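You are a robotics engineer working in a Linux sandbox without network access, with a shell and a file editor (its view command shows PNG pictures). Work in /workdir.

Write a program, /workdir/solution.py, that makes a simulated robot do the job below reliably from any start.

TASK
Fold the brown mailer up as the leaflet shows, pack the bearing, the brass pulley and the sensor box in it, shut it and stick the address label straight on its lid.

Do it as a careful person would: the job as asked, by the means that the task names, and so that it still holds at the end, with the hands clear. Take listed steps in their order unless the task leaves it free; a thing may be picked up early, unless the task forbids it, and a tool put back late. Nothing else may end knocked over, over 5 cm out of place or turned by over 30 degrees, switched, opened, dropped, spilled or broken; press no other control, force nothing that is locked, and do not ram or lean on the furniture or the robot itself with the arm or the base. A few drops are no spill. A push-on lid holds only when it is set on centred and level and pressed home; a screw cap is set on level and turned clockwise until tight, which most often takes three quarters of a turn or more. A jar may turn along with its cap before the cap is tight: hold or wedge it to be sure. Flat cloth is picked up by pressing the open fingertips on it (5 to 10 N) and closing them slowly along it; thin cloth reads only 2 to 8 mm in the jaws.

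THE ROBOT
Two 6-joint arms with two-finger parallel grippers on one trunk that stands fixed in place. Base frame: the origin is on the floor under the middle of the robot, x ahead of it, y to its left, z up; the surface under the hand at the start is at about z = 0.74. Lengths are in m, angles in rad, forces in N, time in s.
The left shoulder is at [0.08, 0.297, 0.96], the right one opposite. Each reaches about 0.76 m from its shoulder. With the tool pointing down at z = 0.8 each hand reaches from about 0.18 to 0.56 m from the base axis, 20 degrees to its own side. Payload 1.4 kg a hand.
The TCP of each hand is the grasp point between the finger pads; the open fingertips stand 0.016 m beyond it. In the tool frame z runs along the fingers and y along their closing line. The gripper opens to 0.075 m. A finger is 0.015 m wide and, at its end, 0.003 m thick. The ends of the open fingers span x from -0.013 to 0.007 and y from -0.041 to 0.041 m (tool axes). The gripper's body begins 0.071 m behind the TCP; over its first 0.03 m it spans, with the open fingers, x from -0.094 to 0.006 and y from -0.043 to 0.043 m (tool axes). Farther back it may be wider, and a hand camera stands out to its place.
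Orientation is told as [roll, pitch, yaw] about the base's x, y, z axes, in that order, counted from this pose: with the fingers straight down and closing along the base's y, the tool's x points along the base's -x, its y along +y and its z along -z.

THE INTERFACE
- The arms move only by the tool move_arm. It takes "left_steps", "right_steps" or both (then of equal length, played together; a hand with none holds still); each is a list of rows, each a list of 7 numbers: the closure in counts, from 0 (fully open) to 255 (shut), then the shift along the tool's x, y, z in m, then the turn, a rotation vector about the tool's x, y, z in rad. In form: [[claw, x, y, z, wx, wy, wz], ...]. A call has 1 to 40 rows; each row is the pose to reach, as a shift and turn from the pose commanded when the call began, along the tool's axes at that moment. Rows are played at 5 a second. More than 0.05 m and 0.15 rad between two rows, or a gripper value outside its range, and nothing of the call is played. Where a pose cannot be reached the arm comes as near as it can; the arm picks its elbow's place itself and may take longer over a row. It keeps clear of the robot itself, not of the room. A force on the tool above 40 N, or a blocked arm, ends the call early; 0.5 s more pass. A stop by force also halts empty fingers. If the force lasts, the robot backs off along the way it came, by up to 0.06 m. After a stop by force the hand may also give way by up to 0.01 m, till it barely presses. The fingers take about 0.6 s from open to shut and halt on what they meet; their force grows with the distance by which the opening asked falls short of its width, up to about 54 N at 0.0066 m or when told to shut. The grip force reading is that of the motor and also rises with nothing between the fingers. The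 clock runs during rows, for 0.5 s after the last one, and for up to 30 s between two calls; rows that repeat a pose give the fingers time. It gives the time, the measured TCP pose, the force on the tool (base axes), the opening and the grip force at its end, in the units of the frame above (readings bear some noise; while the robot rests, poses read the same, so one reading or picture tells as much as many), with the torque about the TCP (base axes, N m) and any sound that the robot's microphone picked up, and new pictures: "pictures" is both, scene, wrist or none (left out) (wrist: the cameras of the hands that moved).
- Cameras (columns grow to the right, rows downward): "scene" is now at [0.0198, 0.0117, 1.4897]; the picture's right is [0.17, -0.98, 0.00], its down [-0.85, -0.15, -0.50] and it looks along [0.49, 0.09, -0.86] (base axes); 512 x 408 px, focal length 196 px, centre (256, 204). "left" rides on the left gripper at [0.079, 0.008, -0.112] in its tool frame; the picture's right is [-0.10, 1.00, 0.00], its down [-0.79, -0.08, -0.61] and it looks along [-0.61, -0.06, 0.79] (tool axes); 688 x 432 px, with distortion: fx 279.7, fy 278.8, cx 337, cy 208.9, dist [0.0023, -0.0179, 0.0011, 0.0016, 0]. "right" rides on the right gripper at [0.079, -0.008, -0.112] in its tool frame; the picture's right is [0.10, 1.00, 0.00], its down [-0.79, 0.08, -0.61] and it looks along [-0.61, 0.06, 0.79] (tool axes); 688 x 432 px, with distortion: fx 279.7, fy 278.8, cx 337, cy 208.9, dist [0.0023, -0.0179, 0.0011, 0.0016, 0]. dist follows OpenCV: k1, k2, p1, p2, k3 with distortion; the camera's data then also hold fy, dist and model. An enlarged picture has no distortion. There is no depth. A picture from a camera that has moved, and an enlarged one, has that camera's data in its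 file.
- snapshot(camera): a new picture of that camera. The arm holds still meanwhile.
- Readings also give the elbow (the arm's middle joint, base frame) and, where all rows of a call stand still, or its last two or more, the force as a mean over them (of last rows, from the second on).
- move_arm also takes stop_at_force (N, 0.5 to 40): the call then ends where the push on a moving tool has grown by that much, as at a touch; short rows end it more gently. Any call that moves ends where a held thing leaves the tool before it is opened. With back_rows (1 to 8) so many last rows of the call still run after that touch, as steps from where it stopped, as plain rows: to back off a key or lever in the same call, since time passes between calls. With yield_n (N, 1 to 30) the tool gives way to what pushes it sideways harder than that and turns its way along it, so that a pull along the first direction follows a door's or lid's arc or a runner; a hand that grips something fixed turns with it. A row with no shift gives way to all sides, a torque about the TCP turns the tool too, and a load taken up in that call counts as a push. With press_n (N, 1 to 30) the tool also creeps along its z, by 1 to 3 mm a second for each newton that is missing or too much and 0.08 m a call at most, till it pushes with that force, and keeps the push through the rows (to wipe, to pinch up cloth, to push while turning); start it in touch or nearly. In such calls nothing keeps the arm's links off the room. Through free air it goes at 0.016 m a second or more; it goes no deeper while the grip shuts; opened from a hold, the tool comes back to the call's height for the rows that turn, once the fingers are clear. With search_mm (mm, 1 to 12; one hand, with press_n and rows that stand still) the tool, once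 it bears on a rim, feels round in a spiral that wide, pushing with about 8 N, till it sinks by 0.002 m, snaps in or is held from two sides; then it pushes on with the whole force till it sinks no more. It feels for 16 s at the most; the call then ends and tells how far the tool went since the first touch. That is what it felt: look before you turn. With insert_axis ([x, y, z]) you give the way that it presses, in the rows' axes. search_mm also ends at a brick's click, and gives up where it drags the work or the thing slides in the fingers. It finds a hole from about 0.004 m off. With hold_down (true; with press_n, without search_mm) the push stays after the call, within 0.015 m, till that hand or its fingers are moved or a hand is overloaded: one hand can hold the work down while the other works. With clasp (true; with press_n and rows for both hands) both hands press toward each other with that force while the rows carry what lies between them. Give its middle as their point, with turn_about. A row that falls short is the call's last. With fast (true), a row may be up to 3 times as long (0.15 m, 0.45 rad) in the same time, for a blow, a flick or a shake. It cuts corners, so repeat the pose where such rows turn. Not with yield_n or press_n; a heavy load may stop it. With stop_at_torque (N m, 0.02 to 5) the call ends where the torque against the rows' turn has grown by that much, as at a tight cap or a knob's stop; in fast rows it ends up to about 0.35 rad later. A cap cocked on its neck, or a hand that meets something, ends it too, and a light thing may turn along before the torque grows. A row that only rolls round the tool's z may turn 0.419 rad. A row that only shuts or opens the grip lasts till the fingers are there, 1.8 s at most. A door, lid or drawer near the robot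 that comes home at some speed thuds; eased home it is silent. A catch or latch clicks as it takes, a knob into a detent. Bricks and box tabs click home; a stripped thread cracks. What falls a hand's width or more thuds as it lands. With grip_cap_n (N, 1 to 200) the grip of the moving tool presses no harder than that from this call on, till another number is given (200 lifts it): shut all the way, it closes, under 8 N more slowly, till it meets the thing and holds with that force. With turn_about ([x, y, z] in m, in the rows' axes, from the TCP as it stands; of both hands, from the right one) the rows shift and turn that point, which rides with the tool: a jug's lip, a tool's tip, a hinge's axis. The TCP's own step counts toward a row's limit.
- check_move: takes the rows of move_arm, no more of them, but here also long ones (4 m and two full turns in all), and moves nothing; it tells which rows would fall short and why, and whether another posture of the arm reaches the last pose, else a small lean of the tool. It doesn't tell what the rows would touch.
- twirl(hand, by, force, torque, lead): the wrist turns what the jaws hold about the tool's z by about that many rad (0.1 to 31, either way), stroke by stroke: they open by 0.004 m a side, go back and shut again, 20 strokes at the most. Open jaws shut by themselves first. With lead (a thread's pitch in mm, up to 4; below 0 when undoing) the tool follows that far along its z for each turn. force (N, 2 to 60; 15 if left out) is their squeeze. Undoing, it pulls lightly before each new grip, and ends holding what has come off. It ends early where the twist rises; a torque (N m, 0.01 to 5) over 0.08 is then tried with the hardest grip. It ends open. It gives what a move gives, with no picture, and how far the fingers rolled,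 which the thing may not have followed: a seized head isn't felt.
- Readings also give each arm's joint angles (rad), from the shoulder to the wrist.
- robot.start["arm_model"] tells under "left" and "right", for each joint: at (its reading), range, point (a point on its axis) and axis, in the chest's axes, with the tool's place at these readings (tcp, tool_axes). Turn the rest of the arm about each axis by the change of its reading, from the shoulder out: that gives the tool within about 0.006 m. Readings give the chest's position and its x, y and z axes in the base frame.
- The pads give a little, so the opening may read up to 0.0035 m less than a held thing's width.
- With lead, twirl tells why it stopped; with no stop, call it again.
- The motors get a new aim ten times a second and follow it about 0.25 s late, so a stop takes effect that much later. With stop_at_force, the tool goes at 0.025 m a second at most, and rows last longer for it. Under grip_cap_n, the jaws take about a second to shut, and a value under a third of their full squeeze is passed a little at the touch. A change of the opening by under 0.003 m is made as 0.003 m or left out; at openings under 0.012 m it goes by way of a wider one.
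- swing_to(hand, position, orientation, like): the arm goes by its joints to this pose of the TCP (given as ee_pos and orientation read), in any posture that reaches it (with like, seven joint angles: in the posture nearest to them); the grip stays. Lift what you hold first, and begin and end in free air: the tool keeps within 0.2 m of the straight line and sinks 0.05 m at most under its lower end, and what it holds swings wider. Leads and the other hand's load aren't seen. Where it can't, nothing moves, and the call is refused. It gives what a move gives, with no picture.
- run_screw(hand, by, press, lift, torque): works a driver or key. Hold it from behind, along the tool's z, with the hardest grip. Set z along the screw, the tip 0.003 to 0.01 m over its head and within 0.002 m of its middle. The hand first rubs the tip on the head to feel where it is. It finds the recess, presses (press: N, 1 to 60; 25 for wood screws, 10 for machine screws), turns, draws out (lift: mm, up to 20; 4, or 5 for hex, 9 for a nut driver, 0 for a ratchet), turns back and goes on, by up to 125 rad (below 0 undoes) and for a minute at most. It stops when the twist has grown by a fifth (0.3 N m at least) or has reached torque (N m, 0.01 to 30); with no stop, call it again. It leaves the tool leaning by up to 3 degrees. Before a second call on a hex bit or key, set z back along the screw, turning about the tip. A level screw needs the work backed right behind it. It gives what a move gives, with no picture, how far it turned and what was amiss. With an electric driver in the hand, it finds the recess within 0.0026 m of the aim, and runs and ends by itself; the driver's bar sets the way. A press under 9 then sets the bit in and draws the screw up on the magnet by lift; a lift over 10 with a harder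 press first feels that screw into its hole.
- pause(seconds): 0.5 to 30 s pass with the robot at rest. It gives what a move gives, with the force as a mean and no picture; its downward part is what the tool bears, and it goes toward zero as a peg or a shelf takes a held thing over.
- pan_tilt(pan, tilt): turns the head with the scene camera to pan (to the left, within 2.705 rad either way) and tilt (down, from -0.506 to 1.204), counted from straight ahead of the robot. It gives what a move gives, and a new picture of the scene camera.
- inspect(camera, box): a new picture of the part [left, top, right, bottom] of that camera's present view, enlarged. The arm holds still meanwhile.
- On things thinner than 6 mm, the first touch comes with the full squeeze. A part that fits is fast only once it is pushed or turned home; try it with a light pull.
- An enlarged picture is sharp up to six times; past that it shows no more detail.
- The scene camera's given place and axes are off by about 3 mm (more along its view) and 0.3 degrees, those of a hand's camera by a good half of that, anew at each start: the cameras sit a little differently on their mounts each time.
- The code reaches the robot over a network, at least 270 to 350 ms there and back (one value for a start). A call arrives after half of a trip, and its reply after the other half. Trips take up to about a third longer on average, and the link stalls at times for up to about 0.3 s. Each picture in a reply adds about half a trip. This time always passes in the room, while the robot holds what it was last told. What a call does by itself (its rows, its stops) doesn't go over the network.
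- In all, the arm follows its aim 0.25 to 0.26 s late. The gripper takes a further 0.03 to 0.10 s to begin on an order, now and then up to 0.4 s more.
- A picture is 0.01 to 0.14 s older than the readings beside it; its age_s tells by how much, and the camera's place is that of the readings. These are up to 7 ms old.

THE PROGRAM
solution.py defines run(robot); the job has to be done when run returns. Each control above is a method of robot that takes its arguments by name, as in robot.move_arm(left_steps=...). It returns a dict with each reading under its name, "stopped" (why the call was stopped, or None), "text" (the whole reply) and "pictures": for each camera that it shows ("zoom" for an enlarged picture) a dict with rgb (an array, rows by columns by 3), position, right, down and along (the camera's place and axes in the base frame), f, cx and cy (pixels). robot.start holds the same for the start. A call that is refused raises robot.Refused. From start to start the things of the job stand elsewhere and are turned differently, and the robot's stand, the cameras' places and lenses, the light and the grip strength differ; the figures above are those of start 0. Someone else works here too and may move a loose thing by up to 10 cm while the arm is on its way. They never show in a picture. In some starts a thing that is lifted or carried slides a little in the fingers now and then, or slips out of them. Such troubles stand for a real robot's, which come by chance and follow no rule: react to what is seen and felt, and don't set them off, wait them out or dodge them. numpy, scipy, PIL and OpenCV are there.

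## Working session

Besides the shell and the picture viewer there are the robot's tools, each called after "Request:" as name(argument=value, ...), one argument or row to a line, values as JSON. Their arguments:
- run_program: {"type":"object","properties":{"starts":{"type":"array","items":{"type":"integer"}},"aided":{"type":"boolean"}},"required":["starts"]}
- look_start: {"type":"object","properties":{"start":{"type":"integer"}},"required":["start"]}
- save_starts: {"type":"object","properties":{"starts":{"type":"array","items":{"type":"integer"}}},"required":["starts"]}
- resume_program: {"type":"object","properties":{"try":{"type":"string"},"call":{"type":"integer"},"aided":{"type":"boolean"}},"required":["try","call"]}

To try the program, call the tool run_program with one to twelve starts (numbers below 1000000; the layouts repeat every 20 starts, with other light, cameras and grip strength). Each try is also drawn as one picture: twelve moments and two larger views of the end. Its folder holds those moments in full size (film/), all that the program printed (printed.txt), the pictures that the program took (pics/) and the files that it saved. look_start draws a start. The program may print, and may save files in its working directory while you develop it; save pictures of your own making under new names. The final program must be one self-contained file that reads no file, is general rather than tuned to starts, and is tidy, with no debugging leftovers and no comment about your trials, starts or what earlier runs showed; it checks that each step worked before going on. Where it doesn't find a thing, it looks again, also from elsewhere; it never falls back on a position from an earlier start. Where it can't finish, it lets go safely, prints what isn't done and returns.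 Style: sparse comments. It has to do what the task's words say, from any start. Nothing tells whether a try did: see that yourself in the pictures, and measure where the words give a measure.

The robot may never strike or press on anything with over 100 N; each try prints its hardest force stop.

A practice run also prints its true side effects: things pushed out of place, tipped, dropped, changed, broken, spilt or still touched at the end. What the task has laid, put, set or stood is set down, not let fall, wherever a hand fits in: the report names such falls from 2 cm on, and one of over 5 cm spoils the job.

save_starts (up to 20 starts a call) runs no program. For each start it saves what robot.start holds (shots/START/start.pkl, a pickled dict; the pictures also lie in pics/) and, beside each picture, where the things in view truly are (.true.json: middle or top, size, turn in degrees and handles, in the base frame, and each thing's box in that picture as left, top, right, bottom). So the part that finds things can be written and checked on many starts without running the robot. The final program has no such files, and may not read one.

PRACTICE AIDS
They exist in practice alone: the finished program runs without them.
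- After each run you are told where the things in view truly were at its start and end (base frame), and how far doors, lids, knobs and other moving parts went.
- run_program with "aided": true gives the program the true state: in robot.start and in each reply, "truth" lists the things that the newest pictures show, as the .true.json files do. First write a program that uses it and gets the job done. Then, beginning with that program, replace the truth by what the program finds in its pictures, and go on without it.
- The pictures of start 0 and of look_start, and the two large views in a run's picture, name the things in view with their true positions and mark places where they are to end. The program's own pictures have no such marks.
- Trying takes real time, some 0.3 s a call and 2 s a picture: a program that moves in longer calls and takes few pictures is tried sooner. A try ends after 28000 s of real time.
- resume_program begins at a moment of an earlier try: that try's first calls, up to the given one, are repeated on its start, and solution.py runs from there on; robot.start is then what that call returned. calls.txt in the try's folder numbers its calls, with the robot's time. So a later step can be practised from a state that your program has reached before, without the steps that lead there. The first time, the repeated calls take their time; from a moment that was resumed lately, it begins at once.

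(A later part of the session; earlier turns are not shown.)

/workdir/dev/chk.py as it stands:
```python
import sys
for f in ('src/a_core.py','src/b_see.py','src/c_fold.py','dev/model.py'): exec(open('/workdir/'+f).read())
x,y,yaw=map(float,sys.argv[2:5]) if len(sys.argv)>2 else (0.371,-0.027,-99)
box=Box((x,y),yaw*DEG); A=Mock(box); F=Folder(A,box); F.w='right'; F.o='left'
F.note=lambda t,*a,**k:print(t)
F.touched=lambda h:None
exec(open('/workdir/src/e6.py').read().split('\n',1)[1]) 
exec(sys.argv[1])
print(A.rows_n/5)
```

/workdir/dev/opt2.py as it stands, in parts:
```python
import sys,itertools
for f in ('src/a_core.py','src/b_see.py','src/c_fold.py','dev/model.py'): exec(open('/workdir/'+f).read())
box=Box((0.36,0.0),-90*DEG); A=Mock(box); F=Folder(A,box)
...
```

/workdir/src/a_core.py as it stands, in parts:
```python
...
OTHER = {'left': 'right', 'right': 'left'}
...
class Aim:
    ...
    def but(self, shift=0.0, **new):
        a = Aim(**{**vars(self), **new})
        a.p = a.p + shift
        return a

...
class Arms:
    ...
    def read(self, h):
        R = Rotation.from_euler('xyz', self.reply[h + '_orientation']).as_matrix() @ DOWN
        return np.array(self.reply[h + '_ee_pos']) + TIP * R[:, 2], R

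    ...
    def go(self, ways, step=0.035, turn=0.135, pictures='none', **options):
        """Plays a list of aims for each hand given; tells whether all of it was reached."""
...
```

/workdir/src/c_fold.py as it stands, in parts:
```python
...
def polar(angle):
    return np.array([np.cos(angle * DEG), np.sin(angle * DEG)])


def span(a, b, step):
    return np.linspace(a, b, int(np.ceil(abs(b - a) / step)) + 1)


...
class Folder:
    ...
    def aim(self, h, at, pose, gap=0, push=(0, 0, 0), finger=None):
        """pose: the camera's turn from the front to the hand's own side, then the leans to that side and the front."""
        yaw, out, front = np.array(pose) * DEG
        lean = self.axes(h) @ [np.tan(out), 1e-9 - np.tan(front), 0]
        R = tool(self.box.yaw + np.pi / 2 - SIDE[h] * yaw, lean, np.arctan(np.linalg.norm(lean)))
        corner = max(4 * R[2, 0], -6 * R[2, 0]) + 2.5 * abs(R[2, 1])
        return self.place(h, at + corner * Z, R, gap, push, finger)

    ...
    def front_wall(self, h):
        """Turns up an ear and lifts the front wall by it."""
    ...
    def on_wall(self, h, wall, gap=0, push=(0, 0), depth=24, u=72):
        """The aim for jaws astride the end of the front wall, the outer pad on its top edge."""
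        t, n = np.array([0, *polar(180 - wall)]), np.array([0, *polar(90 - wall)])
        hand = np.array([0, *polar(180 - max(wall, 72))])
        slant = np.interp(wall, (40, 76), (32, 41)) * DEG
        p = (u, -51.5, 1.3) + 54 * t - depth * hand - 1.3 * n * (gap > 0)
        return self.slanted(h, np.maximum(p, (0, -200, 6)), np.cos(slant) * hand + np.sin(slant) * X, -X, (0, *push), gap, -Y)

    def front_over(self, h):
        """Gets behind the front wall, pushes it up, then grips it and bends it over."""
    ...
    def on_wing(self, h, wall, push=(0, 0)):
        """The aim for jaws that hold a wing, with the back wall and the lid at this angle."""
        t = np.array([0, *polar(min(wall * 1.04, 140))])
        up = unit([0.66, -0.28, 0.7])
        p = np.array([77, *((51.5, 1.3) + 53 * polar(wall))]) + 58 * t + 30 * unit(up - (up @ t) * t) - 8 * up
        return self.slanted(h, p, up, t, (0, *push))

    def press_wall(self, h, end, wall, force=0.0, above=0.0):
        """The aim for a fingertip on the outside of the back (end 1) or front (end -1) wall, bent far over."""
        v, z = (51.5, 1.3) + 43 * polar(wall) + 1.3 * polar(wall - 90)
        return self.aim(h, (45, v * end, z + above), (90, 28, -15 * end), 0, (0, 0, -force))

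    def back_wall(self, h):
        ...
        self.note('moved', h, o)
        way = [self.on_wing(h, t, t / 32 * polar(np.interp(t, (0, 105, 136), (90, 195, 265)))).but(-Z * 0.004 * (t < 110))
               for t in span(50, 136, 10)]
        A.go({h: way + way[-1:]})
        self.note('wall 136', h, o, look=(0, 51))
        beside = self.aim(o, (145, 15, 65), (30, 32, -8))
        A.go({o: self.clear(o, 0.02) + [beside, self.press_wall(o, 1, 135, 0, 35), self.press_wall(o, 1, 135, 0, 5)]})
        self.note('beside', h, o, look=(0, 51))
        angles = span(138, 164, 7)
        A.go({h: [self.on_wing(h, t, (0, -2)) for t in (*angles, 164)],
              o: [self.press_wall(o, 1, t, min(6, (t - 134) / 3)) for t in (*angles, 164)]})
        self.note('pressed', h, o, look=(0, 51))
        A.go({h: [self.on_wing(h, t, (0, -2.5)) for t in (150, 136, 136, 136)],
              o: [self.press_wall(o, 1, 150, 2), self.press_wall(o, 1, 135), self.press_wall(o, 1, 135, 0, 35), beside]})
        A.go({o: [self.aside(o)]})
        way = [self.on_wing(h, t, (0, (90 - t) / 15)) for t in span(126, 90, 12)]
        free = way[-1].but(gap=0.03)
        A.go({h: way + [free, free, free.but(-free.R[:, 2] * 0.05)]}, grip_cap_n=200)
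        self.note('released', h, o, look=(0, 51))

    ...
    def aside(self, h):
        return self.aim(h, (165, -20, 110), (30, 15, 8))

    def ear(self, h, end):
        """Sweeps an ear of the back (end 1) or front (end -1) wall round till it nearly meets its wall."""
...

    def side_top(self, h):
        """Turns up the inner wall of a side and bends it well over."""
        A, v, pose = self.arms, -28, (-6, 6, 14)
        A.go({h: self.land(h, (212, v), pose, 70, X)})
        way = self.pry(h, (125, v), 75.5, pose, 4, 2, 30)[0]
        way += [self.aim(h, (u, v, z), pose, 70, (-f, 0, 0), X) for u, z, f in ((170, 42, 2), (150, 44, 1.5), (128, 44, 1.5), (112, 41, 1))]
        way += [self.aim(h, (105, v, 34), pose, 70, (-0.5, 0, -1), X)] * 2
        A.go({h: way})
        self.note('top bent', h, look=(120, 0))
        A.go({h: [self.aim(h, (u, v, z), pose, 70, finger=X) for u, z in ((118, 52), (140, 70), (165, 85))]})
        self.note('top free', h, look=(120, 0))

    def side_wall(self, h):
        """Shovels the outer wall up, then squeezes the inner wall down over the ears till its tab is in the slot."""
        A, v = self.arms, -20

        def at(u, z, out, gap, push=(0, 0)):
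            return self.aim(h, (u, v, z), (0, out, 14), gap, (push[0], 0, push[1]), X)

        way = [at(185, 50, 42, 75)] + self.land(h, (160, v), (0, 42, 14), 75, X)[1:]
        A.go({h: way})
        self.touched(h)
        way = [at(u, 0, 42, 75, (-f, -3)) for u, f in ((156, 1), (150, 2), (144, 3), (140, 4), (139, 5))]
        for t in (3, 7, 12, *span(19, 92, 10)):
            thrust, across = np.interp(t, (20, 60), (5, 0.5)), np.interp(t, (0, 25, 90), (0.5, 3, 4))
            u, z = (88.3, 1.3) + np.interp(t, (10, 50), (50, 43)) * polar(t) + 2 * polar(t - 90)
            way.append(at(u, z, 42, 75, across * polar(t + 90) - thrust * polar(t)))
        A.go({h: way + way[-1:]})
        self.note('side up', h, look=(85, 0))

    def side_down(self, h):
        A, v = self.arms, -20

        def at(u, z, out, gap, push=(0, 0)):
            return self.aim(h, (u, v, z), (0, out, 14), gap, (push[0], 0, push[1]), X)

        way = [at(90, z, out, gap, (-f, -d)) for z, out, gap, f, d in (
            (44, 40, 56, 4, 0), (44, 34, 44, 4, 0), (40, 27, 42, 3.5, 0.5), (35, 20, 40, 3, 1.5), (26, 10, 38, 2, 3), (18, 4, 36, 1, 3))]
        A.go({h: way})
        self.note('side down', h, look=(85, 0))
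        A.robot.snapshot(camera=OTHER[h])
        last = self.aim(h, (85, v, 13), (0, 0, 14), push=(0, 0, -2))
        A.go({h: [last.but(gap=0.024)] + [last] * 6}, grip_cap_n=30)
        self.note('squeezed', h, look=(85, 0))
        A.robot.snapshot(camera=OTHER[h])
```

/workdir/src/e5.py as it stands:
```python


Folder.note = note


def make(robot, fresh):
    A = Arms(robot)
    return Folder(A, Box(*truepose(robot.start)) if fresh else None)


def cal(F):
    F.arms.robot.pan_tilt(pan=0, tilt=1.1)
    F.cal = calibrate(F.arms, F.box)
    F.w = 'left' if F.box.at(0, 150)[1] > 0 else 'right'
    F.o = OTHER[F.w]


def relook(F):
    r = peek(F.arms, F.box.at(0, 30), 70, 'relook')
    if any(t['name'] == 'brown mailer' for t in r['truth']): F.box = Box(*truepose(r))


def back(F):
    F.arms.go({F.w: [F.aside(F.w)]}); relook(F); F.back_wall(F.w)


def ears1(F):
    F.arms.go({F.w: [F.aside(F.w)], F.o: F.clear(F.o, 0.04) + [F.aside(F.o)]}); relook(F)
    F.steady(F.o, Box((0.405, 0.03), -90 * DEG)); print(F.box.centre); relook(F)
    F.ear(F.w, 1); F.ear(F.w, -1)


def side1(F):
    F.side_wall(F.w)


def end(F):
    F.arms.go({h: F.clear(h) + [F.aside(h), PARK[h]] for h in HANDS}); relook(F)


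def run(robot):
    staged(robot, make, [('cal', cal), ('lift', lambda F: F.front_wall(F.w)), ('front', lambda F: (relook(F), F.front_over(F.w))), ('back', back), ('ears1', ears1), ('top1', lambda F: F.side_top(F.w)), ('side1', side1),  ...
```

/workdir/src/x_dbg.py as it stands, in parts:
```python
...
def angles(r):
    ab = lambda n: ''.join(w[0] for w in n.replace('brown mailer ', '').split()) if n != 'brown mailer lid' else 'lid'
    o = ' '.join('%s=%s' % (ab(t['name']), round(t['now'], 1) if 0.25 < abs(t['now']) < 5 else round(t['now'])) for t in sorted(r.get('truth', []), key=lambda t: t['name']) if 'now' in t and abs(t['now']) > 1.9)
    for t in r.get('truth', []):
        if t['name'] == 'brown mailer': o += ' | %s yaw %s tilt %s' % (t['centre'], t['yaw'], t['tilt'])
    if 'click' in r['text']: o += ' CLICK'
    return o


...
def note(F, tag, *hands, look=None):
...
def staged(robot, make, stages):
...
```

Request:
resume_program(
  try="045_start1",
  call=47,
  aided=true,
)

```text
start 1: the program ran to its end; ended at 202 s after 35 calls; force stops 0; side effects: spares box front is still touched; spares box right side is still touched; spares box right inner is still touched; picture: runs/047_start1/film.png
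truly, at the start (base frame, m): brown mailer middle [0.371, -0.027, 0.741], turned -99.0 degrees; bearing middle [0.399, 0.262, 0.749], turned -117.0 degrees; brown mailer inside top [0.375, -0.028, 0.743], turned -99.0 degrees; brass pulley middle [0.486, 0.278, 0.753], turned -111.0 degrees; sensor box middle [0.547, 0.114, 0.753], turned 149.0 degrees; address label middle [0.46, -0.329, 0.815], turned -91.0 degrees; brown mailer right front ear middle [0.278, -0.121, 0.741], turned to -0.0 degrees (shut 90.0, open 0.0); brown mailer right outer wall middle [0.353, -0.141, 0.741], turned to -0.0 degrees (shut 90.0, open 0.0); brown mailer right wall top middle [0.348, -0.17, 0.741], turned to -0.0 degrees (shut 90.0, open 0.0); brown mailer front wall middle [0.294, -0.015, 0.741], turned to 0.0 degrees (shut 90.0, open 0.0); brown mailer right inner wall middle [0.343, -0.199, 0.741], turned to -0.0 degrees (shut 90.0, open 0.0); brown mailer right back ear middle [0.43, -0.145, 0.741], turned to 0.0 degrees (shut 90.0, open 0.0); brown mailer left front ear middle [0.313, 0.091, 0.741], turned to -0.0 degrees (shut 90.0, open 0.0); brown mailer back wall middle [0.448, -0.04, 0.741], turned to -0.0 degrees (shut 90.0, open 0.0); brown mailer left inner wall middle [0.399, 0.144, 0.741], turned to -0.0 degrees (shut 90.0, open 0.0); brown mailer left wall top middle [0.394, 0.116, 0.741], turned to -0.0 degrees (shut 90.0, open 0.0)
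truly, at the end (base frame, m): brown mailer middle [0.41, 0.029, 0.741], turned -89.0 degrees; brown mailer inside top [0.414, 0.029, 0.743], turned -89.0 degrees; brass pulley middle [0.486, 0.278, 0.753], turned -111.0 degrees; sensor box middle [0.568, 0.112, 0.753], turned 154.0 degrees; address label middle [0.46, -0.329, 0.815], turned -91.0 degrees; brown mailer right front ear middle [0.381, -0.057, 0.768], turned to 89.5 degrees (shut 90.0, open 0.0); brown mailer right inner wall middle [0.411, -0.047, 0.774], turned to 116.5 degrees (shut 90.0, open 0.0); brown mailer right outer wall middle [0.411, -0.059, 0.768], turned to 89.7 degrees (shut 90.0, open 0.0); brown mailer right wall top middle [0.411, -0.057, 0.797], turned to 47.6 degrees (shut 90.0, open 0.0); brown mailer left front ear middle [0.354, 0.135, 0.767], turned to -1.1 degrees (shut 90.0, open 0.0); brown mailer right back ear middle [0.448, -0.055, 0.772], turned to 89.4 degrees (shut 90.0, open 0.0); brown mailer front wall middle [0.357, 0.028, 0.768], turned to 87.1 degrees (shut 90.0, open 0.0); brown mailer left outer wall middle [0.407, 0.144, 0.742], turned to 0.6 degrees (shut 90.0, open 0.0); brown mailer left wall top middle [0.407, 0.174, 0.742], turned to 0.9 degrees (shut 90.0, open 0.0); brown mailer left back ear middle [0.468, 0.138, 0.765], turned to -5.9 degrees (shut 90.0, open 0.0); brown mailer back wall middle [0.468, 0.03, 0.767], turned to 74.0 degrees (shut 90.0, open 0.0)
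truly, parts that move: brown mailer right front ear turns from 90 (shut) to 0 (open) degrees: -0 at the start, -0 to 162.9 on the way, 89.5 at the end; brown mailer right outer wall turns from 90 (shut) to 0 (open) degrees: -0 at the start, -0.2 to 90.5 on the way, 89.7 at the end; brown mailer right wall top turns from 90 (shut) to 0 (open) degrees: -0 at the start, -0 to 96.9 on the way, 47.6 at the end; brown mailer front wall turns from 90 (shut) to 0 (open) degrees: 0 at the start, 0 to 87.2 on the way, 87.1 at the end; brown mailer right inner wall turns from 90 (shut) to 0 (open) degrees: -0 at the start, -0 to 116.5 on the way, 116.5 at the end; brown mailer right back ear turns from 90 (shut) to 0 (open) degrees: 0 at the start, -5.9 to 141.3 on the way, 89.4 at the end; brown mailer left front ear turns from 90 (shut) to 0 (open) degrees: -0 at the start, -1.1 to -0 on the way, -1.1 at the end; brown mailer back wall turns from 90 (shut) to 0 (open) degrees: -0 at the start, -0 to 80.1 on the way, 74 at the end
```

```bash
cd /workdir && ./lg 047; ls runs/047*/pics | tail -12
```

```text
## 047_start1
resumed back mismatch 0.0003 126.9 126.9
 relook rbe=-6 rfe=3.8 | [0.395, -0.005, 0.741] yaw -120.0 tilt 0
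[0.405 0.03 0.74 ]
 relook bw=80 fw=87 lbe=-6 rfe=3.9 | [0.407, 0.027, 0.742] yaw -90.0 tilt 0
 53 [141] ear start: r [118 80 25] err [-1 0 5] gap 0
 54 [146] ear over: r [53 40 28] err [-2 6 8] gap 0
 bw=73 fw=87 rbe=141 rfe=3.9 rlw=3.9 | [0.409, 0.029, 0.742] yaw -89.0 tilt 0
 56 [151] ear free: r [127 24 69] err [-1 1 -1] gap 0
 fw=87 rbe=67 rfe=3.9 rlw=3.9 | [0.409, 0.029, 0.742] yaw -89.0 tilt 0
 58 [154] ear start: r [118 -75 15] err [-1 2 1] gap 0
 59 [157] ear over: r [ 56 -34 15] err [ 1 -4 0] gap 0
 fw=87 lbe=-6 rbe=67 rfe=163 | [0.409, 0.029, 0.742] yaw -89.0 tilt 0
 61 [160] ear free: r [129 -21 61] err [ 0 -1 -3] gap 0
 fw=87 lbe=-6 rbe=67 rfe=88 | [0.409, 0.029, 0.742] yaw -89.0 tilt 0
== after ears1 call 63 real 109
 65 [171] edge: r [162 -25 10] err [-4 0 -1] gap 71 l [ 63 -57 25] err [ 4 -3 -4] gap 2
 66 [174] top bent: r [ 80 -25 40] err [9 0 1] gap 70
 fw=87 lbe=-6 rbe=67 rfe=88 riw=34 rwt=97 | [0.409, 0.029, 0.742] yaw -89.0 tilt 0
 68 [176] top free: r [127 -25 87] err [-3 0 -3] gap 70
 fw=87 lbe=-6 rbe=67 rfe=88 riw=16 rwt=50 | [0.409, 0.029, 0.742] yaw -89.0 tilt 0
== after top1 call 70 real 168
 72 [187] side up: r [ 59 -26 68] err [-2 -3 0] gap 73
 fw=87 lbe=-6 rbe=95 rfe=90 riw=16 row=90 rwt=47 | [0.409, 0.029, 0.742] yaw -89.0 tilt 0
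== after side1 call 74 real 202
 75 [191] side down: r [ 67 -23 26] err [-5 -2 9] gap 36
 bw=72 fw=87 rbe=95 rfe=90 riw=84 row=90 rwt=54 | [0.41, 0.029, 0.741] yaw -89.0 tilt 0
 78 [196] squeezed: r [ 78 -21 22] err [-7 -1 12] gap 19
 bw=72 fw=87 lbe=-6 rbe=89 rfe=89 riw=114 row=90 rwt=46 | [0.41, 0.029, 0.741] yaw -89.0 tilt 0
== after down1 call 81 real 240
100_zoom.json
100_zoom.png
103_zoom.json
103_zoom.png
104_left.json
104_left.png
106_zoom.json
106_zoom.png
107_left.json
107_left.png
110_scene.json
110_scene.png
```

```bash
cd /workdir && python3 - <<'EOF'
from PIL import Image
d='runs/047_start1/pics/'
a=Image.open(d+'104_left.png');b=Image.open(d+'107_left.png');c=Image.open(d+'103_zoom.png');e=Image.open(d+'106_zoom.png')
m=Image.new('RGB',(688*2,432+408)); m.paste(a,(0,0)); m.paste(b,(688,0)); m.paste(c,(0,432)); m.paste(e,(688,432)); m.save('/tmp/m.png')
EOF
```

```text
(no output)
```

View /tmp/m.png

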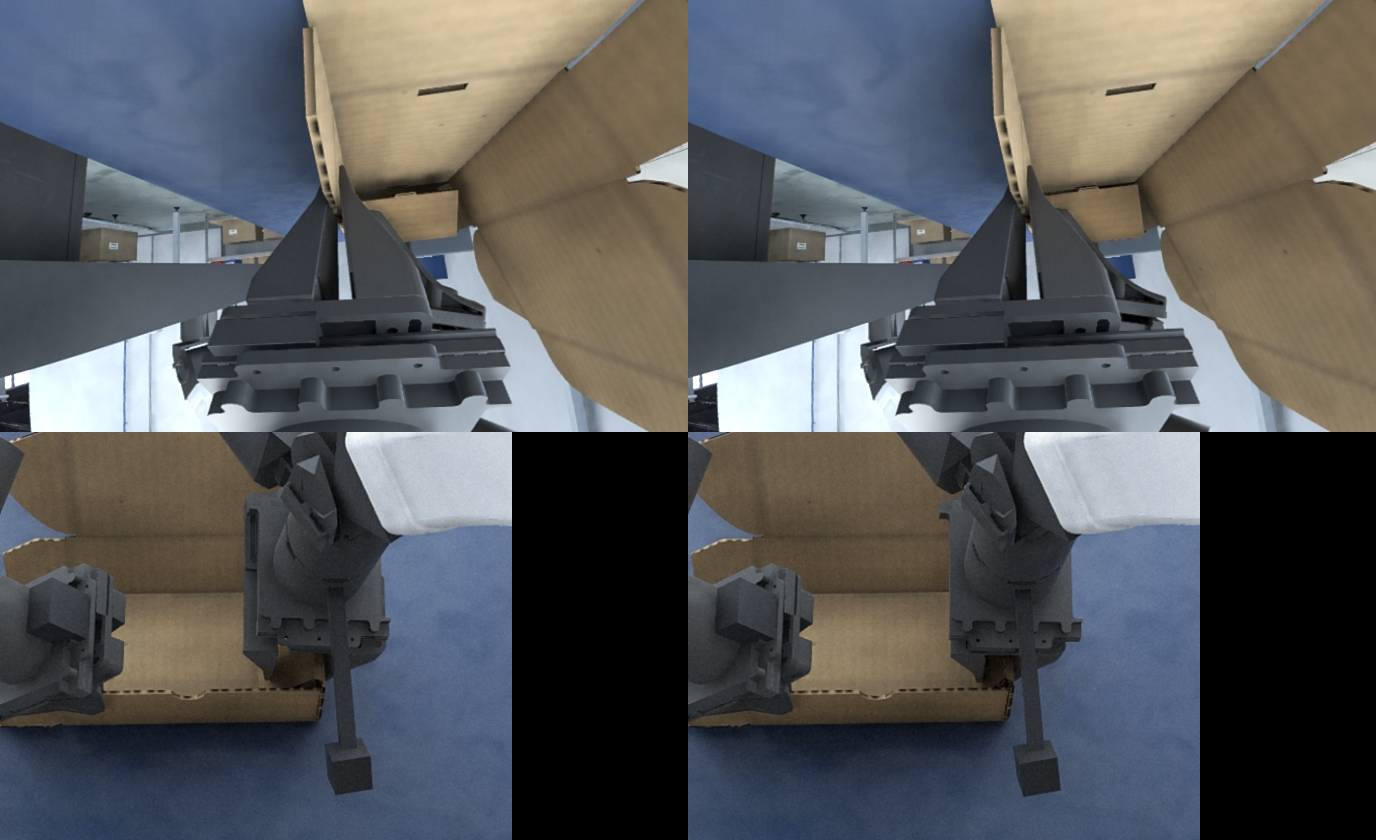

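```bash
cd /workdir && python3 - <<'EOF'
s=open('src/c_fold.py').read()
a=s.index("        angles = span(138, 164, 7)"); b=s.index("        A.go({o: [self.aside(o)]})\n        way = [self.on_wing(h, t, (0, (90")
s=s[:a]+'''        A.go({h: [self.on_wing(h, t, (0, -2)) for t in (138, 143, 148, 153, 156)],
              o: [self.press_wall(o, 1, t, f) for t, f in ((138, 1), (143, 3), (148, 6), (153, 9), (156, 9))]})
        self.note('pressed', h, o, look=(0, 51))
        A.go({h: [self.on_wing(h, t, (0, -2)) for t in (159, 162, 162)],
              o: [self.press_wall(o, 1, t, f) for t, f in ((159, 11), (162, 13), (162, 13))]})
        self.note('pressed', h, o, look=(0, 51))
        A.go({h: [self.on_wing(h, t, (0, -2)) for t in (165, 168, 168)],
              o: [self.press_wall(o, 1, t, f) for t, f in ((165, 15), (168, 17), (168, 17))]})
        self.note('pressed', h, o, look=(0, 51))
        A.go({h: [self.on_wing(h, t, (0, -2.5)) for t in (160, 148, 136, 136, 136)],
              o: [self.press_wall(o, 1, 160, 8), self.press_wall(o, 1, 148, 2), self.press_wall(o, 1, 135), self.press_wall(o, 1, 135, 0, 35), beside]})
'''+s[b:]
s=s.replace("polar(min(wall * 1.04, 140))","polar(min(wall * 1.04, 137))")
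open('src/c_fold.py','w').write(s)
EOF
./mk e5
```

```text
smoke ok: == after down1 call 105 real 7
```

Request:
resume_program(
  try="041_start1",
  call=26,
  aided=true,
)

```text
start 1: the program ran to its end; ended at 207 s after 59 calls; force stops 0; side effects: spares box front is still touched; spares box right side is still touched; spares box right inner is still touched; picture: runs/048_start1/film.png
truly, at the start (base frame, m): brown mailer middle [0.371, -0.027, 0.741], turned -99.0 degrees; bearing middle [0.399, 0.262, 0.749], turned -117.0 degrees; brown mailer inside top [0.375, -0.028, 0.743], turned -99.0 degrees; brass pulley middle [0.486, 0.278, 0.753], turned -111.0 degrees; sensor box middle [0.547, 0.114, 0.753], turned 149.0 degrees; address label middle [0.46, -0.329, 0.815], turned -91.0 degrees; brown mailer right front ear middle [0.278, -0.121, 0.741], turned to -0.0 degrees (shut 90.0, open 0.0); brown mailer right outer wall middle [0.353, -0.141, 0.741], turned to -0.0 degrees (shut 90.0, open 0.0); brown mailer right wall top middle [0.348, -0.17, 0.741], turned to -0.0 degrees (shut 90.0, open 0.0); brown mailer front wall middle [0.294, -0.015, 0.741], turned to 0.0 degrees (shut 90.0, open 0.0); brown mailer right inner wall middle [0.343, -0.199, 0.741], turned to -0.0 degrees (shut 90.0, open 0.0); brown mailer right back ear middle [0.43, -0.145, 0.741], turned to 0.0 degrees (shut 90.0, open 0.0); brown mailer left front ear middle [0.313, 0.091, 0.741], turned to -0.0 degrees (shut 90.0, open 0.0); brown mailer back wall middle [0.448, -0.04, 0.741], turned to -0.0 degrees (shut 90.0, open 0.0); brown mailer left inner wall middle [0.399, 0.144, 0.741], turned to -0.0 degrees (shut 90.0, open 0.0); brown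 mailer left wall top middle [0.394, 0.116, 0.741], turned to -0.0 degrees (shut 90.0, open 0.0)
truly, at the end (base frame, m): brown mailer middle [0.413, 0.03, 0.741], turned -89.0 degrees; brown mailer inside top [0.417, 0.03, 0.743], turned -89.0 degrees; brass pulley middle [0.486, 0.278, 0.753], turned -111.0 degrees; sensor box middle [0.561, 0.112, 0.753], turned 155.0 degrees; address label middle [0.46, -0.329, 0.815], turned -91.0 degrees; brown mailer right front ear middle [0.383, -0.055, 0.768], turned to 89.9 degrees (shut 90.0, open 0.0); brown mailer right inner wall middle [0.414, -0.052, 0.772], turned to 118.8 degrees (shut 90.0, open 0.0); brown mailer right outer wall middle [0.415, -0.058, 0.768], turned to 90.4 degrees (shut 90.0, open 0.0); brown mailer right wall top middle [0.414, -0.054, 0.796], turned to 60.7 degrees (shut 90.0, open 0.0); brown mailer left front ear middle [0.358, 0.137, 0.766], turned to -1.1 degrees (shut 90.0, open 0.0); brown mailer right back ear middle [0.448, -0.054, 0.77], turned to 89.9 degrees (shut 90.0, open 0.0); brown mailer front wall middle [0.36, 0.03, 0.768], turned to 85.8 degrees (shut 90.0, open 0.0); brown mailer left outer wall middle [0.412, 0.145, 0.742], turned to 0.6 degrees (shut 90.0, open 0.0); brown mailer left wall top middle [0.411, 0.175, 0.742], turned to 0.9 degrees (shut 90.0, open 0.0); brown mailer right lid wing middle [0.482, -0.065, 0.844], turned to 3.9 degrees (shut 90.0, open 0.0); brown mailer back wall middle [0.469, 0.031, 0.768], turned to 80.0 degrees (shut 90.0, open 0.0)
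truly, parts that move: brown mailer right front ear turns from 90 (shut) to 0 (open) degrees: -0 at the start, -0 to 162.2 on the way, 89.9 at the end; brown mailer right outer wall turns from 90 (shut) to 0 (open) degrees: -0 at the start, -0.3 to 90.5 on the way, 90.4 at the end; brown mailer right wall top turns from 90 (shut) to 0 (open) degrees: -0 at the start, -0 to 98.9 on the way, 60.7 at the end; brown mailer front wall turns from 90 (shut) to 0 (open) degrees: 0 at the start, 0 to 85.9 on the way, 85.8 at the end; brown mailer right inner wall turns from 90 (shut) to 0 (open) degrees: -0 at the start, -0 to 118.9 on the way, 118.8 at the end; brown mailer right back ear turns from 90 (shut) to 0 (open) degrees: 0 at the start, -32.2 to 142.5 on the way, 89.9 at the end; brown mailer left front ear turns from 90 (shut) to 0 (open) degrees: -0 at the start, -1.2 to -0 on the way, -1.1 at the end; brown mailer back wall turns from 90 (shut) to 0 (open) degrees: -0 at the start, -0 to 150.2 on the way, 80 at the end
```

```bash
cd /workdir && ./lg 048
```

```text
## 048_start1
resumed front mismatch 0.0005 61.3 61.3
 relook rfe=3.7 | [0.364, -0.021, 0.742] yaw -101.0 tilt 0
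 31 [74] edge: r [ 86 169 10] err [-1 -2 0] gap 71 l [ 58 144 3] err [ 3 -6 -3] gap 0
 33 [84] wing pinched: r [ 96 165 12] err [ 4 1 -2] gap 3 l [ 58 145 3] err [ 3 -5 -3] gap 0
 36 [102] moved: r [ 95 126 79] err [3 0 1] gap 3 l [135 -8 0] err [ 3 -3 -4] gap 0
 37 [107] wall 136: r [ 94 -13 84] err [-5 5 6] gap 3 l [134 -7 1] err [ 2 -2 -3] gap 0
 rfe=3.7 rlw=-24 | [0.365, -0.017, 0.741] yaw -101.0 tilt 0
 39 [112] beside: r [ 95 -15 83] err [-4 3 5] gap 3 l [44 22 43] err [-1 0 2] gap 0
 bw=136 lbe=-2.4 lid=3.1 rbe=-2.4 rfe=3.7 rlw=-23 | [0.364, -0.017, 0.741] yaw -101.0 tilt 0
 41 [115] pressed: r [ 94 -19 77] err [-5 9 14] gap 3 l [44 23 28] err [-1 10 5] gap 0
 bw=142 lbe=-11 rbe=-11 rfe=3.7 rlw=-24 | [0.363, -0.017, 0.741] yaw -101.0 tilt 0
 43 [117] pressed: r [ 94 -22 72] err [-5 8 14] gap 3 l [45 21 25] err [ 0 10 6] gap 0
 bw=146 lbe=-22 lid=-4.1 rbe=-22 rfe=3.7 rlw=-23 | [0.363, -0.017, 0.741] yaw -101.0 tilt 0
 45 [120] pressed: r [ 93 -24 67] err [-6 7 15] gap 3 l [45 19 23] err [ 0 10 8] gap 0
 bw=150 lbe=-32 lid=-7 rbe=-32 rfe=3.7 rlw=-23 | [0.364, -0.017, 0.741] yaw -101.0 tilt 0
 49 [130] released: r [131 27 137] err [-2 1 0] gap 30 l [165 -20 111] err [ 0 0 -1] gap 0
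 rbe=-15 rfe=3.8 | [0.392, -0.007, 0.741] yaw -118.0 tilt 0
== after back call 51 real 189
 relook rbe=-15 rfe=3.8 | [0.392, -0.007, 0.741] yaw -118.0 tilt 0
[0.405 0.03 0.74 ]
 relook bw=86 fw=85 lbe=-15 rfe=3.8 | [0.412, 0.028, 0.742] yaw -90.0 tilt 0
 56 [145] ear start: r [119 80 24] err [0 0 4] gap 0
 57 [150] ear over: r [54 41 27] err [0 7 7] gap 0
 bw=76 fw=86 rbe=142 rfe=3.8 rlw=4.0 | [0.413, 0.03, 0.742] yaw -89.0 tilt 0
 59 [155] ear free: r [126 22 70] err [-2 0 -1] gap 0
 fw=86 rbe=77 rfe=3.8 rlw=4.0 | [0.413, 0.03, 0.742] yaw -89.0 tilt 0
 61 [158] ear start: r [119 -78 15] err [0 0 2] gap 0
 62 [161] ear over: r [ 53 -34 17] err [-1 -4 2] gap 0
 bw=76 fw=86 rbe=77 rfe=162 | [0.413, 0.03, 0.742] yaw -89.0 tilt 0
 64 [164] ear free: r [127 -20 62] err [-1 0 -2] gap 0
 fw=86 rbe=77 rfe=86 rlw=4.0 | [0.413, 0.03, 0.742] yaw -89.0 tilt 0
== after ears1 call 66 real 298
 68 [175] edge: r [162 -26 11] err [-4 -1 0] gap 71 l [ 63 -59 27] err [ 5 0 -3] gap 3
 69 [179] top bent: r [ 79 -25 40] err [9 0 2] gap 70
 fw=86 rbe=77 rfe=86 riw=32 rlw=4.0 rwt=99 | [0.413, 0.03, 0.742] yaw -89.0 tilt 0
 71 [181] top free: r [130 -24 87] err [ 0 1 -2] gap 70
 fw=86 rbe=77 rfe=86 riw=15 rlw=4.0 rwt=51 | [0.413, 0.03, 0.742] yaw -89.0 tilt 0
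== after top1 call 73 real 357
 75 [191] side up: r [ 59 -25 67] err [-2 -2 0] gap 73
 fw=86 rbe=93 rfe=90 riw=15 rlw=3.9 row=90 rwt=49 | [0.413, 0.03, 0.742] yaw -89.0 tilt 0
== after side1 call 77 real 393
 78 [196] side down: r [ 68 -22 20] err [-4 -2 3] gap 35
 bw=77 fw=86 rbe=94 rfe=90 riw=80 row=90 rwt=64 | [0.413, 0.03, 0.741] yaw -89.0 tilt 0
 81 [201] squeezed: r [ 82 -21 16] err [-3 -1 6] gap 9
 bw=79 fw=86 rbe=90 rfe=90 riw=119 rlw=3.9 row=90 rwt=61 | [0.413, 0.03, 0.741] yaw -89.0 tilt 0
== after down1 call 84 real 438
```

```bash
cd /workdir && cat >> src/e5.py <<'EOF'


def latch(F):
    A, h, v = F.arms, F.w, -20
    def at(out, down, gap=0): return F.aim(h, (85, v, 13), (0, out, 14), gap, push=(0, 0, -down))
    A.go({h: [at(0, 10), at(0, 22), at(0, 22)]}); F.note('down 22', h, look=(85, 0))
    A.go({h: [at(0, 14)] * 3}, grip_cap_n=12); F.note('down 14 grip 12', h, look=(85, 0))
    A.go({h: [at(-8, 8), at(-16, 8), at(-16, 8)]}, grip_cap_n=40); F.note('roll', h, look=(85, 0))
    A.robot.snapshot(camera=F.o)
    A.go({h: [at(0, 0), at(0, 0, 30), at(0, 0, 30), at(0, 0, 30)]}, grip_cap_n=200); F.note('open', h, look=(85, 0))
    A.robot.snapshot(camera=F.o)
EOF
sed -i "s/('down1', lambda F: F.side_down(F.w))\]/('down1', lambda F: F.side_down(F.w)), ('latch', latch)]/" src/e5.py; ./mk e5
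```

```text
smoke ok: == after latch call 116 real 8
```

Request:
resume_program(
  try="048_start1",
  call=84,
  aided=true,
)

```text
start 1: the program ran to its end; ended at 221 s after 13 calls; force stops 0; side effects: spares box front is still touched; spares box right inner is still touched; picture: runs/049_start1/film.png
truly, at the start (base frame, m): brown mailer middle [0.371, -0.027, 0.741], turned -99.0 degrees; bearing middle [0.399, 0.262, 0.749], turned -117.0 degrees; brown mailer inside top [0.375, -0.028, 0.743], turned -99.0 degrees; brass pulley middle [0.486, 0.278, 0.753], turned -111.0 degrees; sensor box middle [0.547, 0.114, 0.753], turned 149.0 degrees; address label middle [0.46, -0.329, 0.815], turned -91.0 degrees; brown mailer right front ear middle [0.278, -0.121, 0.741], turned to -0.0 degrees (shut 90.0, open 0.0); brown mailer right outer wall middle [0.353, -0.141, 0.741], turned to -0.0 degrees (shut 90.0, open 0.0); brown mailer right wall top middle [0.348, -0.17, 0.741], turned to -0.0 degrees (shut 90.0, open 0.0); brown mailer front wall middle [0.294, -0.015, 0.741], turned to 0.0 degrees (shut 90.0, open 0.0); brown mailer right inner wall middle [0.343, -0.199, 0.741], turned to -0.0 degrees (shut 90.0, open 0.0); brown mailer right back ear middle [0.43, -0.145, 0.741], turned to 0.0 degrees (shut 90.0, open 0.0); brown mailer left front ear middle [0.313, 0.091, 0.741], turned to -0.0 degrees (shut 90.0, open 0.0); brown mailer back wall middle [0.448, -0.04, 0.741], turned to -0.0 degrees (shut 90.0, open 0.0); brown mailer left inner wall middle [0.399, 0.144, 0.741], turned to -0.0 degrees (shut 90.0, open 0.0); brown mailer left wall top middle [0.394, 0.116, 0.741], turned to -0.0 degrees (shut 90.0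, open 0.0)
truly, at the end (base frame, m): brown mailer middle [0.414, 0.03, 0.742], turned -89.0 degrees; brown mailer inside top [0.418, 0.03, 0.743], turned -89.0 degrees; brass pulley middle [0.486, 0.278, 0.753], turned -111.0 degrees; sensor box middle [0.561, 0.112, 0.753], turned 155.0 degrees; address label middle [0.46, -0.329, 0.815], turned -91.0 degrees; brown mailer right front ear middle [0.383, -0.055, 0.768], turned to 89.3 degrees (shut 90.0, open 0.0); brown mailer right outer wall middle [0.415, -0.058, 0.768], turned to 89.0 degrees (shut 90.0, open 0.0); brown mailer right inner wall middle [0.414, -0.046, 0.772], turned to 99.8 degrees (shut 90.0, open 0.0); brown mailer left front ear middle [0.358, 0.137, 0.766], turned to -1.1 degrees (shut 90.0, open 0.0); brown mailer right wall top middle [0.415, -0.056, 0.796], turned to 67.1 degrees (shut 90.0, open 0.0); brown mailer right back ear middle [0.448, -0.054, 0.77], turned to 89.2 degrees (shut 90.0, open 0.0); brown mailer front wall middle [0.36, 0.03, 0.768], turned to 85.8 degrees (shut 90.0, open 0.0); brown mailer left outer wall middle [0.412, 0.145, 0.742], turned to 0.6 degrees (shut 90.0, open 0.0); brown mailer left wall top middle [0.412, 0.175, 0.742], turned to 0.9 degrees (shut 90.0, open 0.0); brown mailer back wall middle [0.469, 0.031, 0.768], turned to 80.8 degrees (shut 90.0, open 0.0); brown mailer left back ear middle [0.474, 0.138, 0.765], turned to -15.2 degrees (shut 90.0, open 0.0)
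truly, parts that move: brown mailer right front ear turns from 90 (shut) to 0 (open) degrees: -0 at the start, -0 to 162.2 on the way, 89.3 at the end; brown mailer right outer wall turns from 90 (shut) to 0 (open) degrees: -0 at the start, -0.3 to 90.5 on the way, 89 at the end; brown mailer right wall top turns from 90 (shut) to 0 (open) degrees: -0 at the start, -0 to 98.9 on the way, 67.1 at the end; brown mailer front wall turns from 90 (shut) to 0 (open) degrees: 0 at the start, 0 to 85.9 on the way, 85.8 at the end; brown mailer right inner wall turns from 90 (shut) to 0 (open) degrees: -0 at the start, -0 to 118.9 on the way, 99.8 at the end; brown mailer right back ear turns from 90 (shut) to 0 (open) degrees: 0 at the start, -32.2 to 142.5 on the way, 89.2 at the end; brown mailer left front ear turns from 90 (shut) to 0 (open) degrees: -0 at the start, -1.2 to -0 on the way, -1.1 at the end; brown mailer back wall turns from 90 (shut) to 0 (open) degrees: -0 at the start, -0 to 150.2 on the way, 80.8 at the end
```

```bash
cd /workdir && ./lg 049
```

```text
## 049_start1
resumed down1 mismatch 0.0003 203.5 203.5
 85 [206] down 22: r [ 84 -25 11] err [-1 -5 1] gap 9
 fw=86 rbe=90 rfe=90 riw=118 rlw=3.9 row=90 rwt=61 | [0.413, 0.03, 0.741] yaw -89.0 tilt 0
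 88 [208] down 14 grip 12: r [ 83 -22 14] err [-2 -2 4] gap 9
 fw=86 rbe=90 rfe=90 riw=118 rlw=3.9 row=90 rwt=62 | [0.413, 0.03, 0.741] yaw -89.0 tilt 0
 90 [211] roll: r [ 84 -26 14] err [-1 -6 3] gap 15
 fw=86 rbe=90 rfe=90 riw=113 rlw=3.9 row=90 rwt=67 | [0.413, 0.03, 0.741] yaw -89.0 tilt 0
 93 [215] open: r [ 82 -23 7] err [-3 -3 -3] gap 30
 bw=81 fw=86 lbe=-15 rbe=89 rfe=89 riw=100 row=89 rwt=67 | [0.413, 0.03, 0.742] yaw -89.0 tilt 0
== after latch call 96 real 462
```

```bash
cd /workdir && python3 - <<'EOF'
from PIL import Image
import glob
fs=sorted(glob.glob('runs/049_start1/pics/*left.png'))[-2:]
m=Image.new('RGB',(1200,400))
for i,f in enumerate(fs): m.paste(Image.open(f).crop((330,160,480,260)).resize((600,400),Image.BICUBIC),(600*i,0))
m.save('/tmp/m.png')
EOF
```

```text
(no output)
```

View /tmp/m.png

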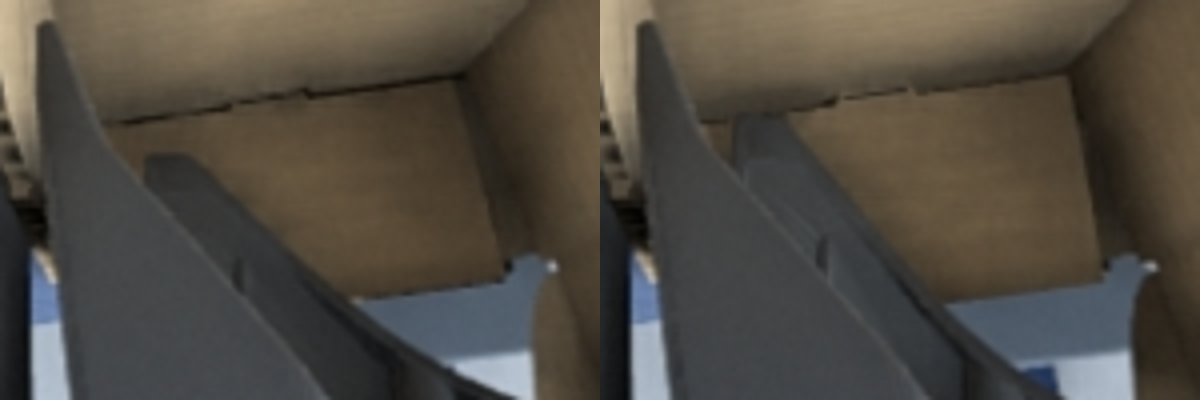

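```bash
cd /workdir && cat >> src/e5.py <<'EOF'


def pump(F):
    A, h, v = F.arms, F.w, -20
    def at(out, down, gap=0, u=85): return F.aim(h, (u, v, 17), (0, out, 14), gap, push=(0, 0, -down))
    for k in range(5):
        A.go({h: ([at(0, 0, 36, 74)] * 3 + [at(0, 2)] * 4) * 2}, grip_cap_n=200); F.note('pump', h, look=(85, 0))
    A.go({h: [at(0, 0), at(0, 0, 30), at(0, 0, 30), at(0, 0, 30)]}, grip_cap_n=200); F.note('open', h, look=(85, 0))
EOF
sed -i "s/('latch', latch)\]/('latch', latch), ('pump', pump)]/" src/e5.py; sed -i "s/'%s=%s' % (ab(t\['name'\]), round(t\['now'\], 1) if 0.25 < abs(t\['now'\]) < 5 else/'%s=%s' % (ab(t['name']), round(t['now'], 1) if 0.25 < abs(t['now']) < 5 or 'back wall' in t['name'] else/" src/x_dbg.py; ./mk e5
```

```text
smoke ok: == after pump call 129 real 7
```

Request:
resume_program(
  try="049_start1",
  call=96,
  aided=true,
)

```text
start 1: the program ran to its end; ended at 247 s after 15 calls; force stops 0; side effects: spares box front is still touched; spares box right inner is still touched; picture: runs/050_start1/film.png
truly, at the start (base frame, m): brown mailer middle [0.371, -0.027, 0.741], turned -99.0 degrees; bearing middle [0.399, 0.262, 0.749], turned -117.0 degrees; brown mailer inside top [0.375, -0.028, 0.743], turned -99.0 degrees; brass pulley middle [0.486, 0.278, 0.753], turned -111.0 degrees; sensor box middle [0.547, 0.114, 0.753], turned 149.0 degrees; address label middle [0.46, -0.329, 0.815], turned -91.0 degrees; brown mailer right front ear middle [0.278, -0.121, 0.741], turned to -0.0 degrees (shut 90.0, open 0.0); brown mailer right outer wall middle [0.353, -0.141, 0.741], turned to -0.0 degrees (shut 90.0, open 0.0); brown mailer right wall top middle [0.348, -0.17, 0.741],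 turned to -0.0 degrees (shut 90.0, open 0.0); brown mailer front wall middle [0.294, -0.015, 0.741], turned to 0.0 degrees (shut 90.0, open 0.0); brown mailer right inner wall middle [0.343, -0.199, 0.741], turned to -0.0 degrees (shut 90.0, open 0.0); brown mailer right back ear middle [0.43, -0.145, 0.741], turned to 0.0 degrees (shut 90.0, open 0.0); brown mailer left front ear middle [0.313, 0.091, 0.741], turned to -0.0 degrees (shut 90.0, open 0.0); brown mailer back wall middle [0.448, -0.04, 0.741], turned to -0.0 degrees (shut 90.0, open 0.0); brown mailer left inner wall middle [0.399, 0.144, 0.741], turned to -0.0 degrees (shut 90.0, open 0.0); brown mailer left wall top middle [0.394, 0.116, 0.741], turned to -0.0 degrees (shut 90.0, open 0.0)
truly, at the end (base frame, m): brown mailer middle [0.413, 0.029, 0.742], turned -90.0 degrees; brown mailer inside top [0.417, 0.029, 0.743], turned -90.0 degrees; brass pulley middle [0.486, 0.278, 0.753], turned -111.0 degrees; sensor box middle [0.561, 0.112, 0.753], turned 155.0 degrees; address label middle [0.46, -0.329, 0.815], turned -91.0 degrees; brown mailer right front ear middle [0.383, -0.056, 0.768], turned to 89.3 degrees (shut 90.0, open 0.0); brown mailer right outer wall middle [0.414, -0.06, 0.768], turned to 88.7 degrees (shut 90.0, open 0.0); brown mailer right inner wall middle [0.414, -0.046, 0.773], turned to 97.3 degrees (shut 90.0, open 0.0); brown mailer right wall top middle [0.414, -0.057, 0.796], turned to 66.3 degrees (shut 90.0, open 0.0); brown mailer left front ear middle [0.359, 0.136, 0.766], turned to -1.0 degrees (shut 90.0, open 0.0); brown mailer right back ear middle [0.447, -0.056, 0.77], turned to 89.2 degrees (shut 90.0, open 0.0); brown mailer front wall middle [0.36,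 0.029, 0.768], turned to 85.5 degrees (shut 90.0, open 0.0); brown mailer left outer wall middle [0.413, 0.144, 0.742], turned to 0.7 degrees (shut 90.0, open 0.0); brown mailer left wall top middle [0.413, 0.174, 0.742], turned to 0.9 degrees (shut 90.0, open 0.0); brown mailer right lid wing middle [0.478, -0.066, 0.844], turned to 3.9 degrees (shut 90.0, open 0.0); brown mailer back wall middle [0.469, 0.03, 0.768], turned to 81.7 degrees (shut 90.0, open 0.0)
truly, parts that move: brown mailer right front ear turns from 90 (shut) to 0 (open) degrees: -0 at the start, -0 to 90 on the way, 89.3 at the end; brown mailer right outer wall turns from 90 (shut) to 0 (open) degrees: -0 at the start, -0 to 90.5 on the way, 88.7 at the end; brown mailer right wall top turns from 90 (shut) to 0 (open) degrees: -0 at the start, -0 to 68.4 on the way, 66.3 at the end; brown mailer front wall turns from 90 (shut) to 0 (open) degrees: 0 at the start, 0 to 85.9 on the way, 85.5 at the end; brown mailer right inner wall turns from 90 (shut) to 0 (open) degrees: -0 at the start, -0 to 118.9 on the way, 97.3 at the end; brown mailer right back ear turns from 90 (shut) to 0 (open) degrees: 0 at the start, 0 to 90 on the way, 89.2 at the end; brown mailer left front ear turns from 90 (shut) to 0 (open) degrees: -0 at the start, -1.1 to -0 on the way, -1 at the end; brown mailer back wall turns from 90 (shut) to 0 (open) degrees: -0 at the start, -0 to 81.7 on the way, 81.7 at the end
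```

```bash
cd /workdir && ./lg 050
```

```text
## 050_start1
resumed latch mismatch 0.0004 217.2 217.2
 97 [221] pump: r [ 83 -20 14] err [-2 0 0] gap 8
 fw=86 rbe=90 rfe=90 riw=112 rlw=3.9 row=90 rwt=68 | [0.413, 0.03, 0.742] yaw -89.0 tilt 0
100 [226] pump: r [ 83 -18 15] err [-2 2 1] gap 8
 fw=86 rbe=90 rfe=90 riw=112 rlw=3.9 row=90 rwt=68 | [0.413, 0.03, 0.742] yaw -89.0 tilt 0
102 [230] pump: r [ 82 -19 17] err [-3 1 3] gap 8
 fw=86 rbe=90 rfe=90 riw=112 rlw=3.9 row=90 rwt=68 | [0.413, 0.03, 0.742] yaw -90.0 tilt 0
104 [234] pump: r [ 83 -19 16] err [-2 1 2] gap 8
 fw=86 rbe=90 rfe=90 riw=112 rlw=3.9 row=90 rwt=68 | [0.413, 0.03, 0.742] yaw -90.0 tilt 0
106 [239] pump: r [ 82 -18 17] err [-3 2 3] gap 8
 fw=86 rbe=90 rfe=90 riw=113 rlw=3.9 row=90 rwt=67 | [0.413, 0.029, 0.742] yaw -90.0 tilt 0
108 [241] open: r [ 82 -18 17] err [-3 2 3] gap 30
 fw=85 rbe=89 rfe=89 riw=97 rlw=3.9 row=89 rwt=66 | [0.413, 0.029, 0.742] yaw -90.0 tilt 0
== after pump call 110 real 152
```

```bash
cd /workdir && python3 - <<'EOF'
s=open('src/c_fold.py').read()
a=s.index("    def side_top(self, h):")
s=s[:a]+'''    def hold_ears(self, h):
        """Pinches both ears of a side and draws them down to the floor, which stands their walls upright."""
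        def at(u, z, gap=0, down=0):
            return self.aim(h, (u, 4, z), (0, 0, 29), gap, (0, 0, -down))
        A = self.arms
        A.go({h: [at(100, 90, 60), at(94, 45, 60), at(92, 20, 60), at(86, 20, 20)] + [at(85, 20)] * 4}, grip_cap_n=10)
        self.note('ears pinched', h, look=(85, 0))
        A.go({h: [at(85, z, 0, f) for z, f in ((16, 2), (12, 5), (8, 9), (5, 13), (4, 16), (4, 16))]})
        self.note('ears down', h, look=(85, 0))

'''+s[a:]
s=s.replace("return self.aim(h, (u, v, z), (0, out, 14), gap, (push[0], 0, push[1]), X)","return self.aim(h, (u, v, z), (0, out, 20), gap, (push[0], 0, push[1]), X)")
s=s.replace("(160, v), (0, 42, 14), 75, X)","(160, v), (0, 42, 20), 75, X)").replace("last = self.aim(h, (85, v, 13), (0, 0, 14), push=(0, 0, -2))","last = self.aim(h, (85, v, 13), (0, 0, 20), push=(0, 0, -2))")
s=s.replace("A, v = self.arms, -20","A, v = self.arms, -16")
s=s.replace("        A.robot.snapshot(camera=OTHER[h])\n","")
open('src/c_fold.py','w').write(s)
s=open('src/e5.py').read()
s=s[:s.index("def side1(F)")]+'''def swap(F):
    A = F.arms
    free = F.on_wall(F.o, 84, 30, (0, 0), 26, 56)
    F.hold_ears(F.w)
    A.go({F.o: [free.but(gap=0), free, free, free.but(Z * 0.05), F.aside(F.o)]}, grip_cap_n=200); relook(F)


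def ears2(F):
    F.ear(F.o, 1); F.ear(F.o, -1)


def opened(F):
    h = F.o; a = F.arms.aim[h].but(push=0 * Z)
    F.arms.go({h: [a] + [a.but(gap=0.03)] * 3}, grip_cap_n=200); F.note('open', h, look=(85, 0))


def run(robot):
    staged(robot, make, [('cal', cal), ('lift', lambda F: F.front_wall(F.w)), ('front', lambda F: (relook(F), F.front_over(F.w))), ('back', back), ('ears1', ears1),
    ('swap', swap), ('ears2', ears2), ('top1', lambda F: F.side_top(F.o)), ('side1', lambda F: F.side_wall(F.o)), ('down1', lambda F: F.side_down(F.o)), ('open', opened)])
'''
open('src/e5.py','w').write(s)
EOF
python3 dev/chk.py 'A.aim["right"]=F.aside("right");A.sent["right"]=A.command("right",A.aim["right"]);A.aim["left"]=F.on_wall("left",88,0,(0,0),26,56);A.every=1;A.ang=dict(front=89,back=89,rbe=90,rfe=90,lid=-4);A.skip=("rbe","rfe");F.hold_ears("right");A.aim["left"]=F.aside("left");A.sent["left"]=A.command("left",A.aim["left"]);A.skip=("rbe","rfe","lbe");F.ear("left",1);A.skip=("rbe","rfe","lbe","lfe");F.ear("left",-1);F.side_top("left");F.side_wall("left");F.side_down("left")' 0.41 0.03 -90; ./mk e5
```

```text
  13 rows: hands 41 f2+1/f2+1@6 | r box 1 f2+1/rwing@8
ears pinched
   6 rows: hands 56 body/f2+1@0 | r box 1 f2+1/lid@4
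ears down
   9 rows: l box 20 body/lwing@8
ear start
  21 rows: hands 52 f2-1/f2+1@19 | l box 4 body/lwing@19 | l z 13 cam
ear over
  13 rows: hands 58 f2-1/f2+1@0 | l box 1 f2+1/lwing@8 | l z 13 cam
ear free
   8 rows: hands 79 f3-1/f2+1@7
ear start
  13 rows: hands 57 f2-1/f2+1@11 | l box 9 f1-1/front@12
ear over
   6 rows: hands 59 f2-1/f2+1@0 | l box 14 f2+1/flap@1
ear free
  21 rows: hands 88 f2-1/f2+1@0 | l box 9 f2-1/lwing@13
  14 rows: hands 136 f3-1/f2+1@13 | l box 1 f2-1/lwing@13
edge
  12 rows: hands 41 j5/j5@10 | l box 0 f2-1/lwing@1
top bent
   3 rows: hands 55 j5/j5@0 | l box 1 f2-1/lid@0
top free
  15 rows: hands 84 f3-1/j5@0 | l box 18 f3-1/lwing@11 | l z 13 f1+1
  18 rows: hands 62 f2-1/j5@16 | l box 6 f2-1/flap@16
side up
   7 rows: hands 26 j5/j5@6 | l box 1 f2+1/lwing@4
side down
   7 rows: hands 27 j5/j5@0 | l box 1 f2-1/lid@0
squeezed
51.6
smoke ok: == after open call 124 real 7
```

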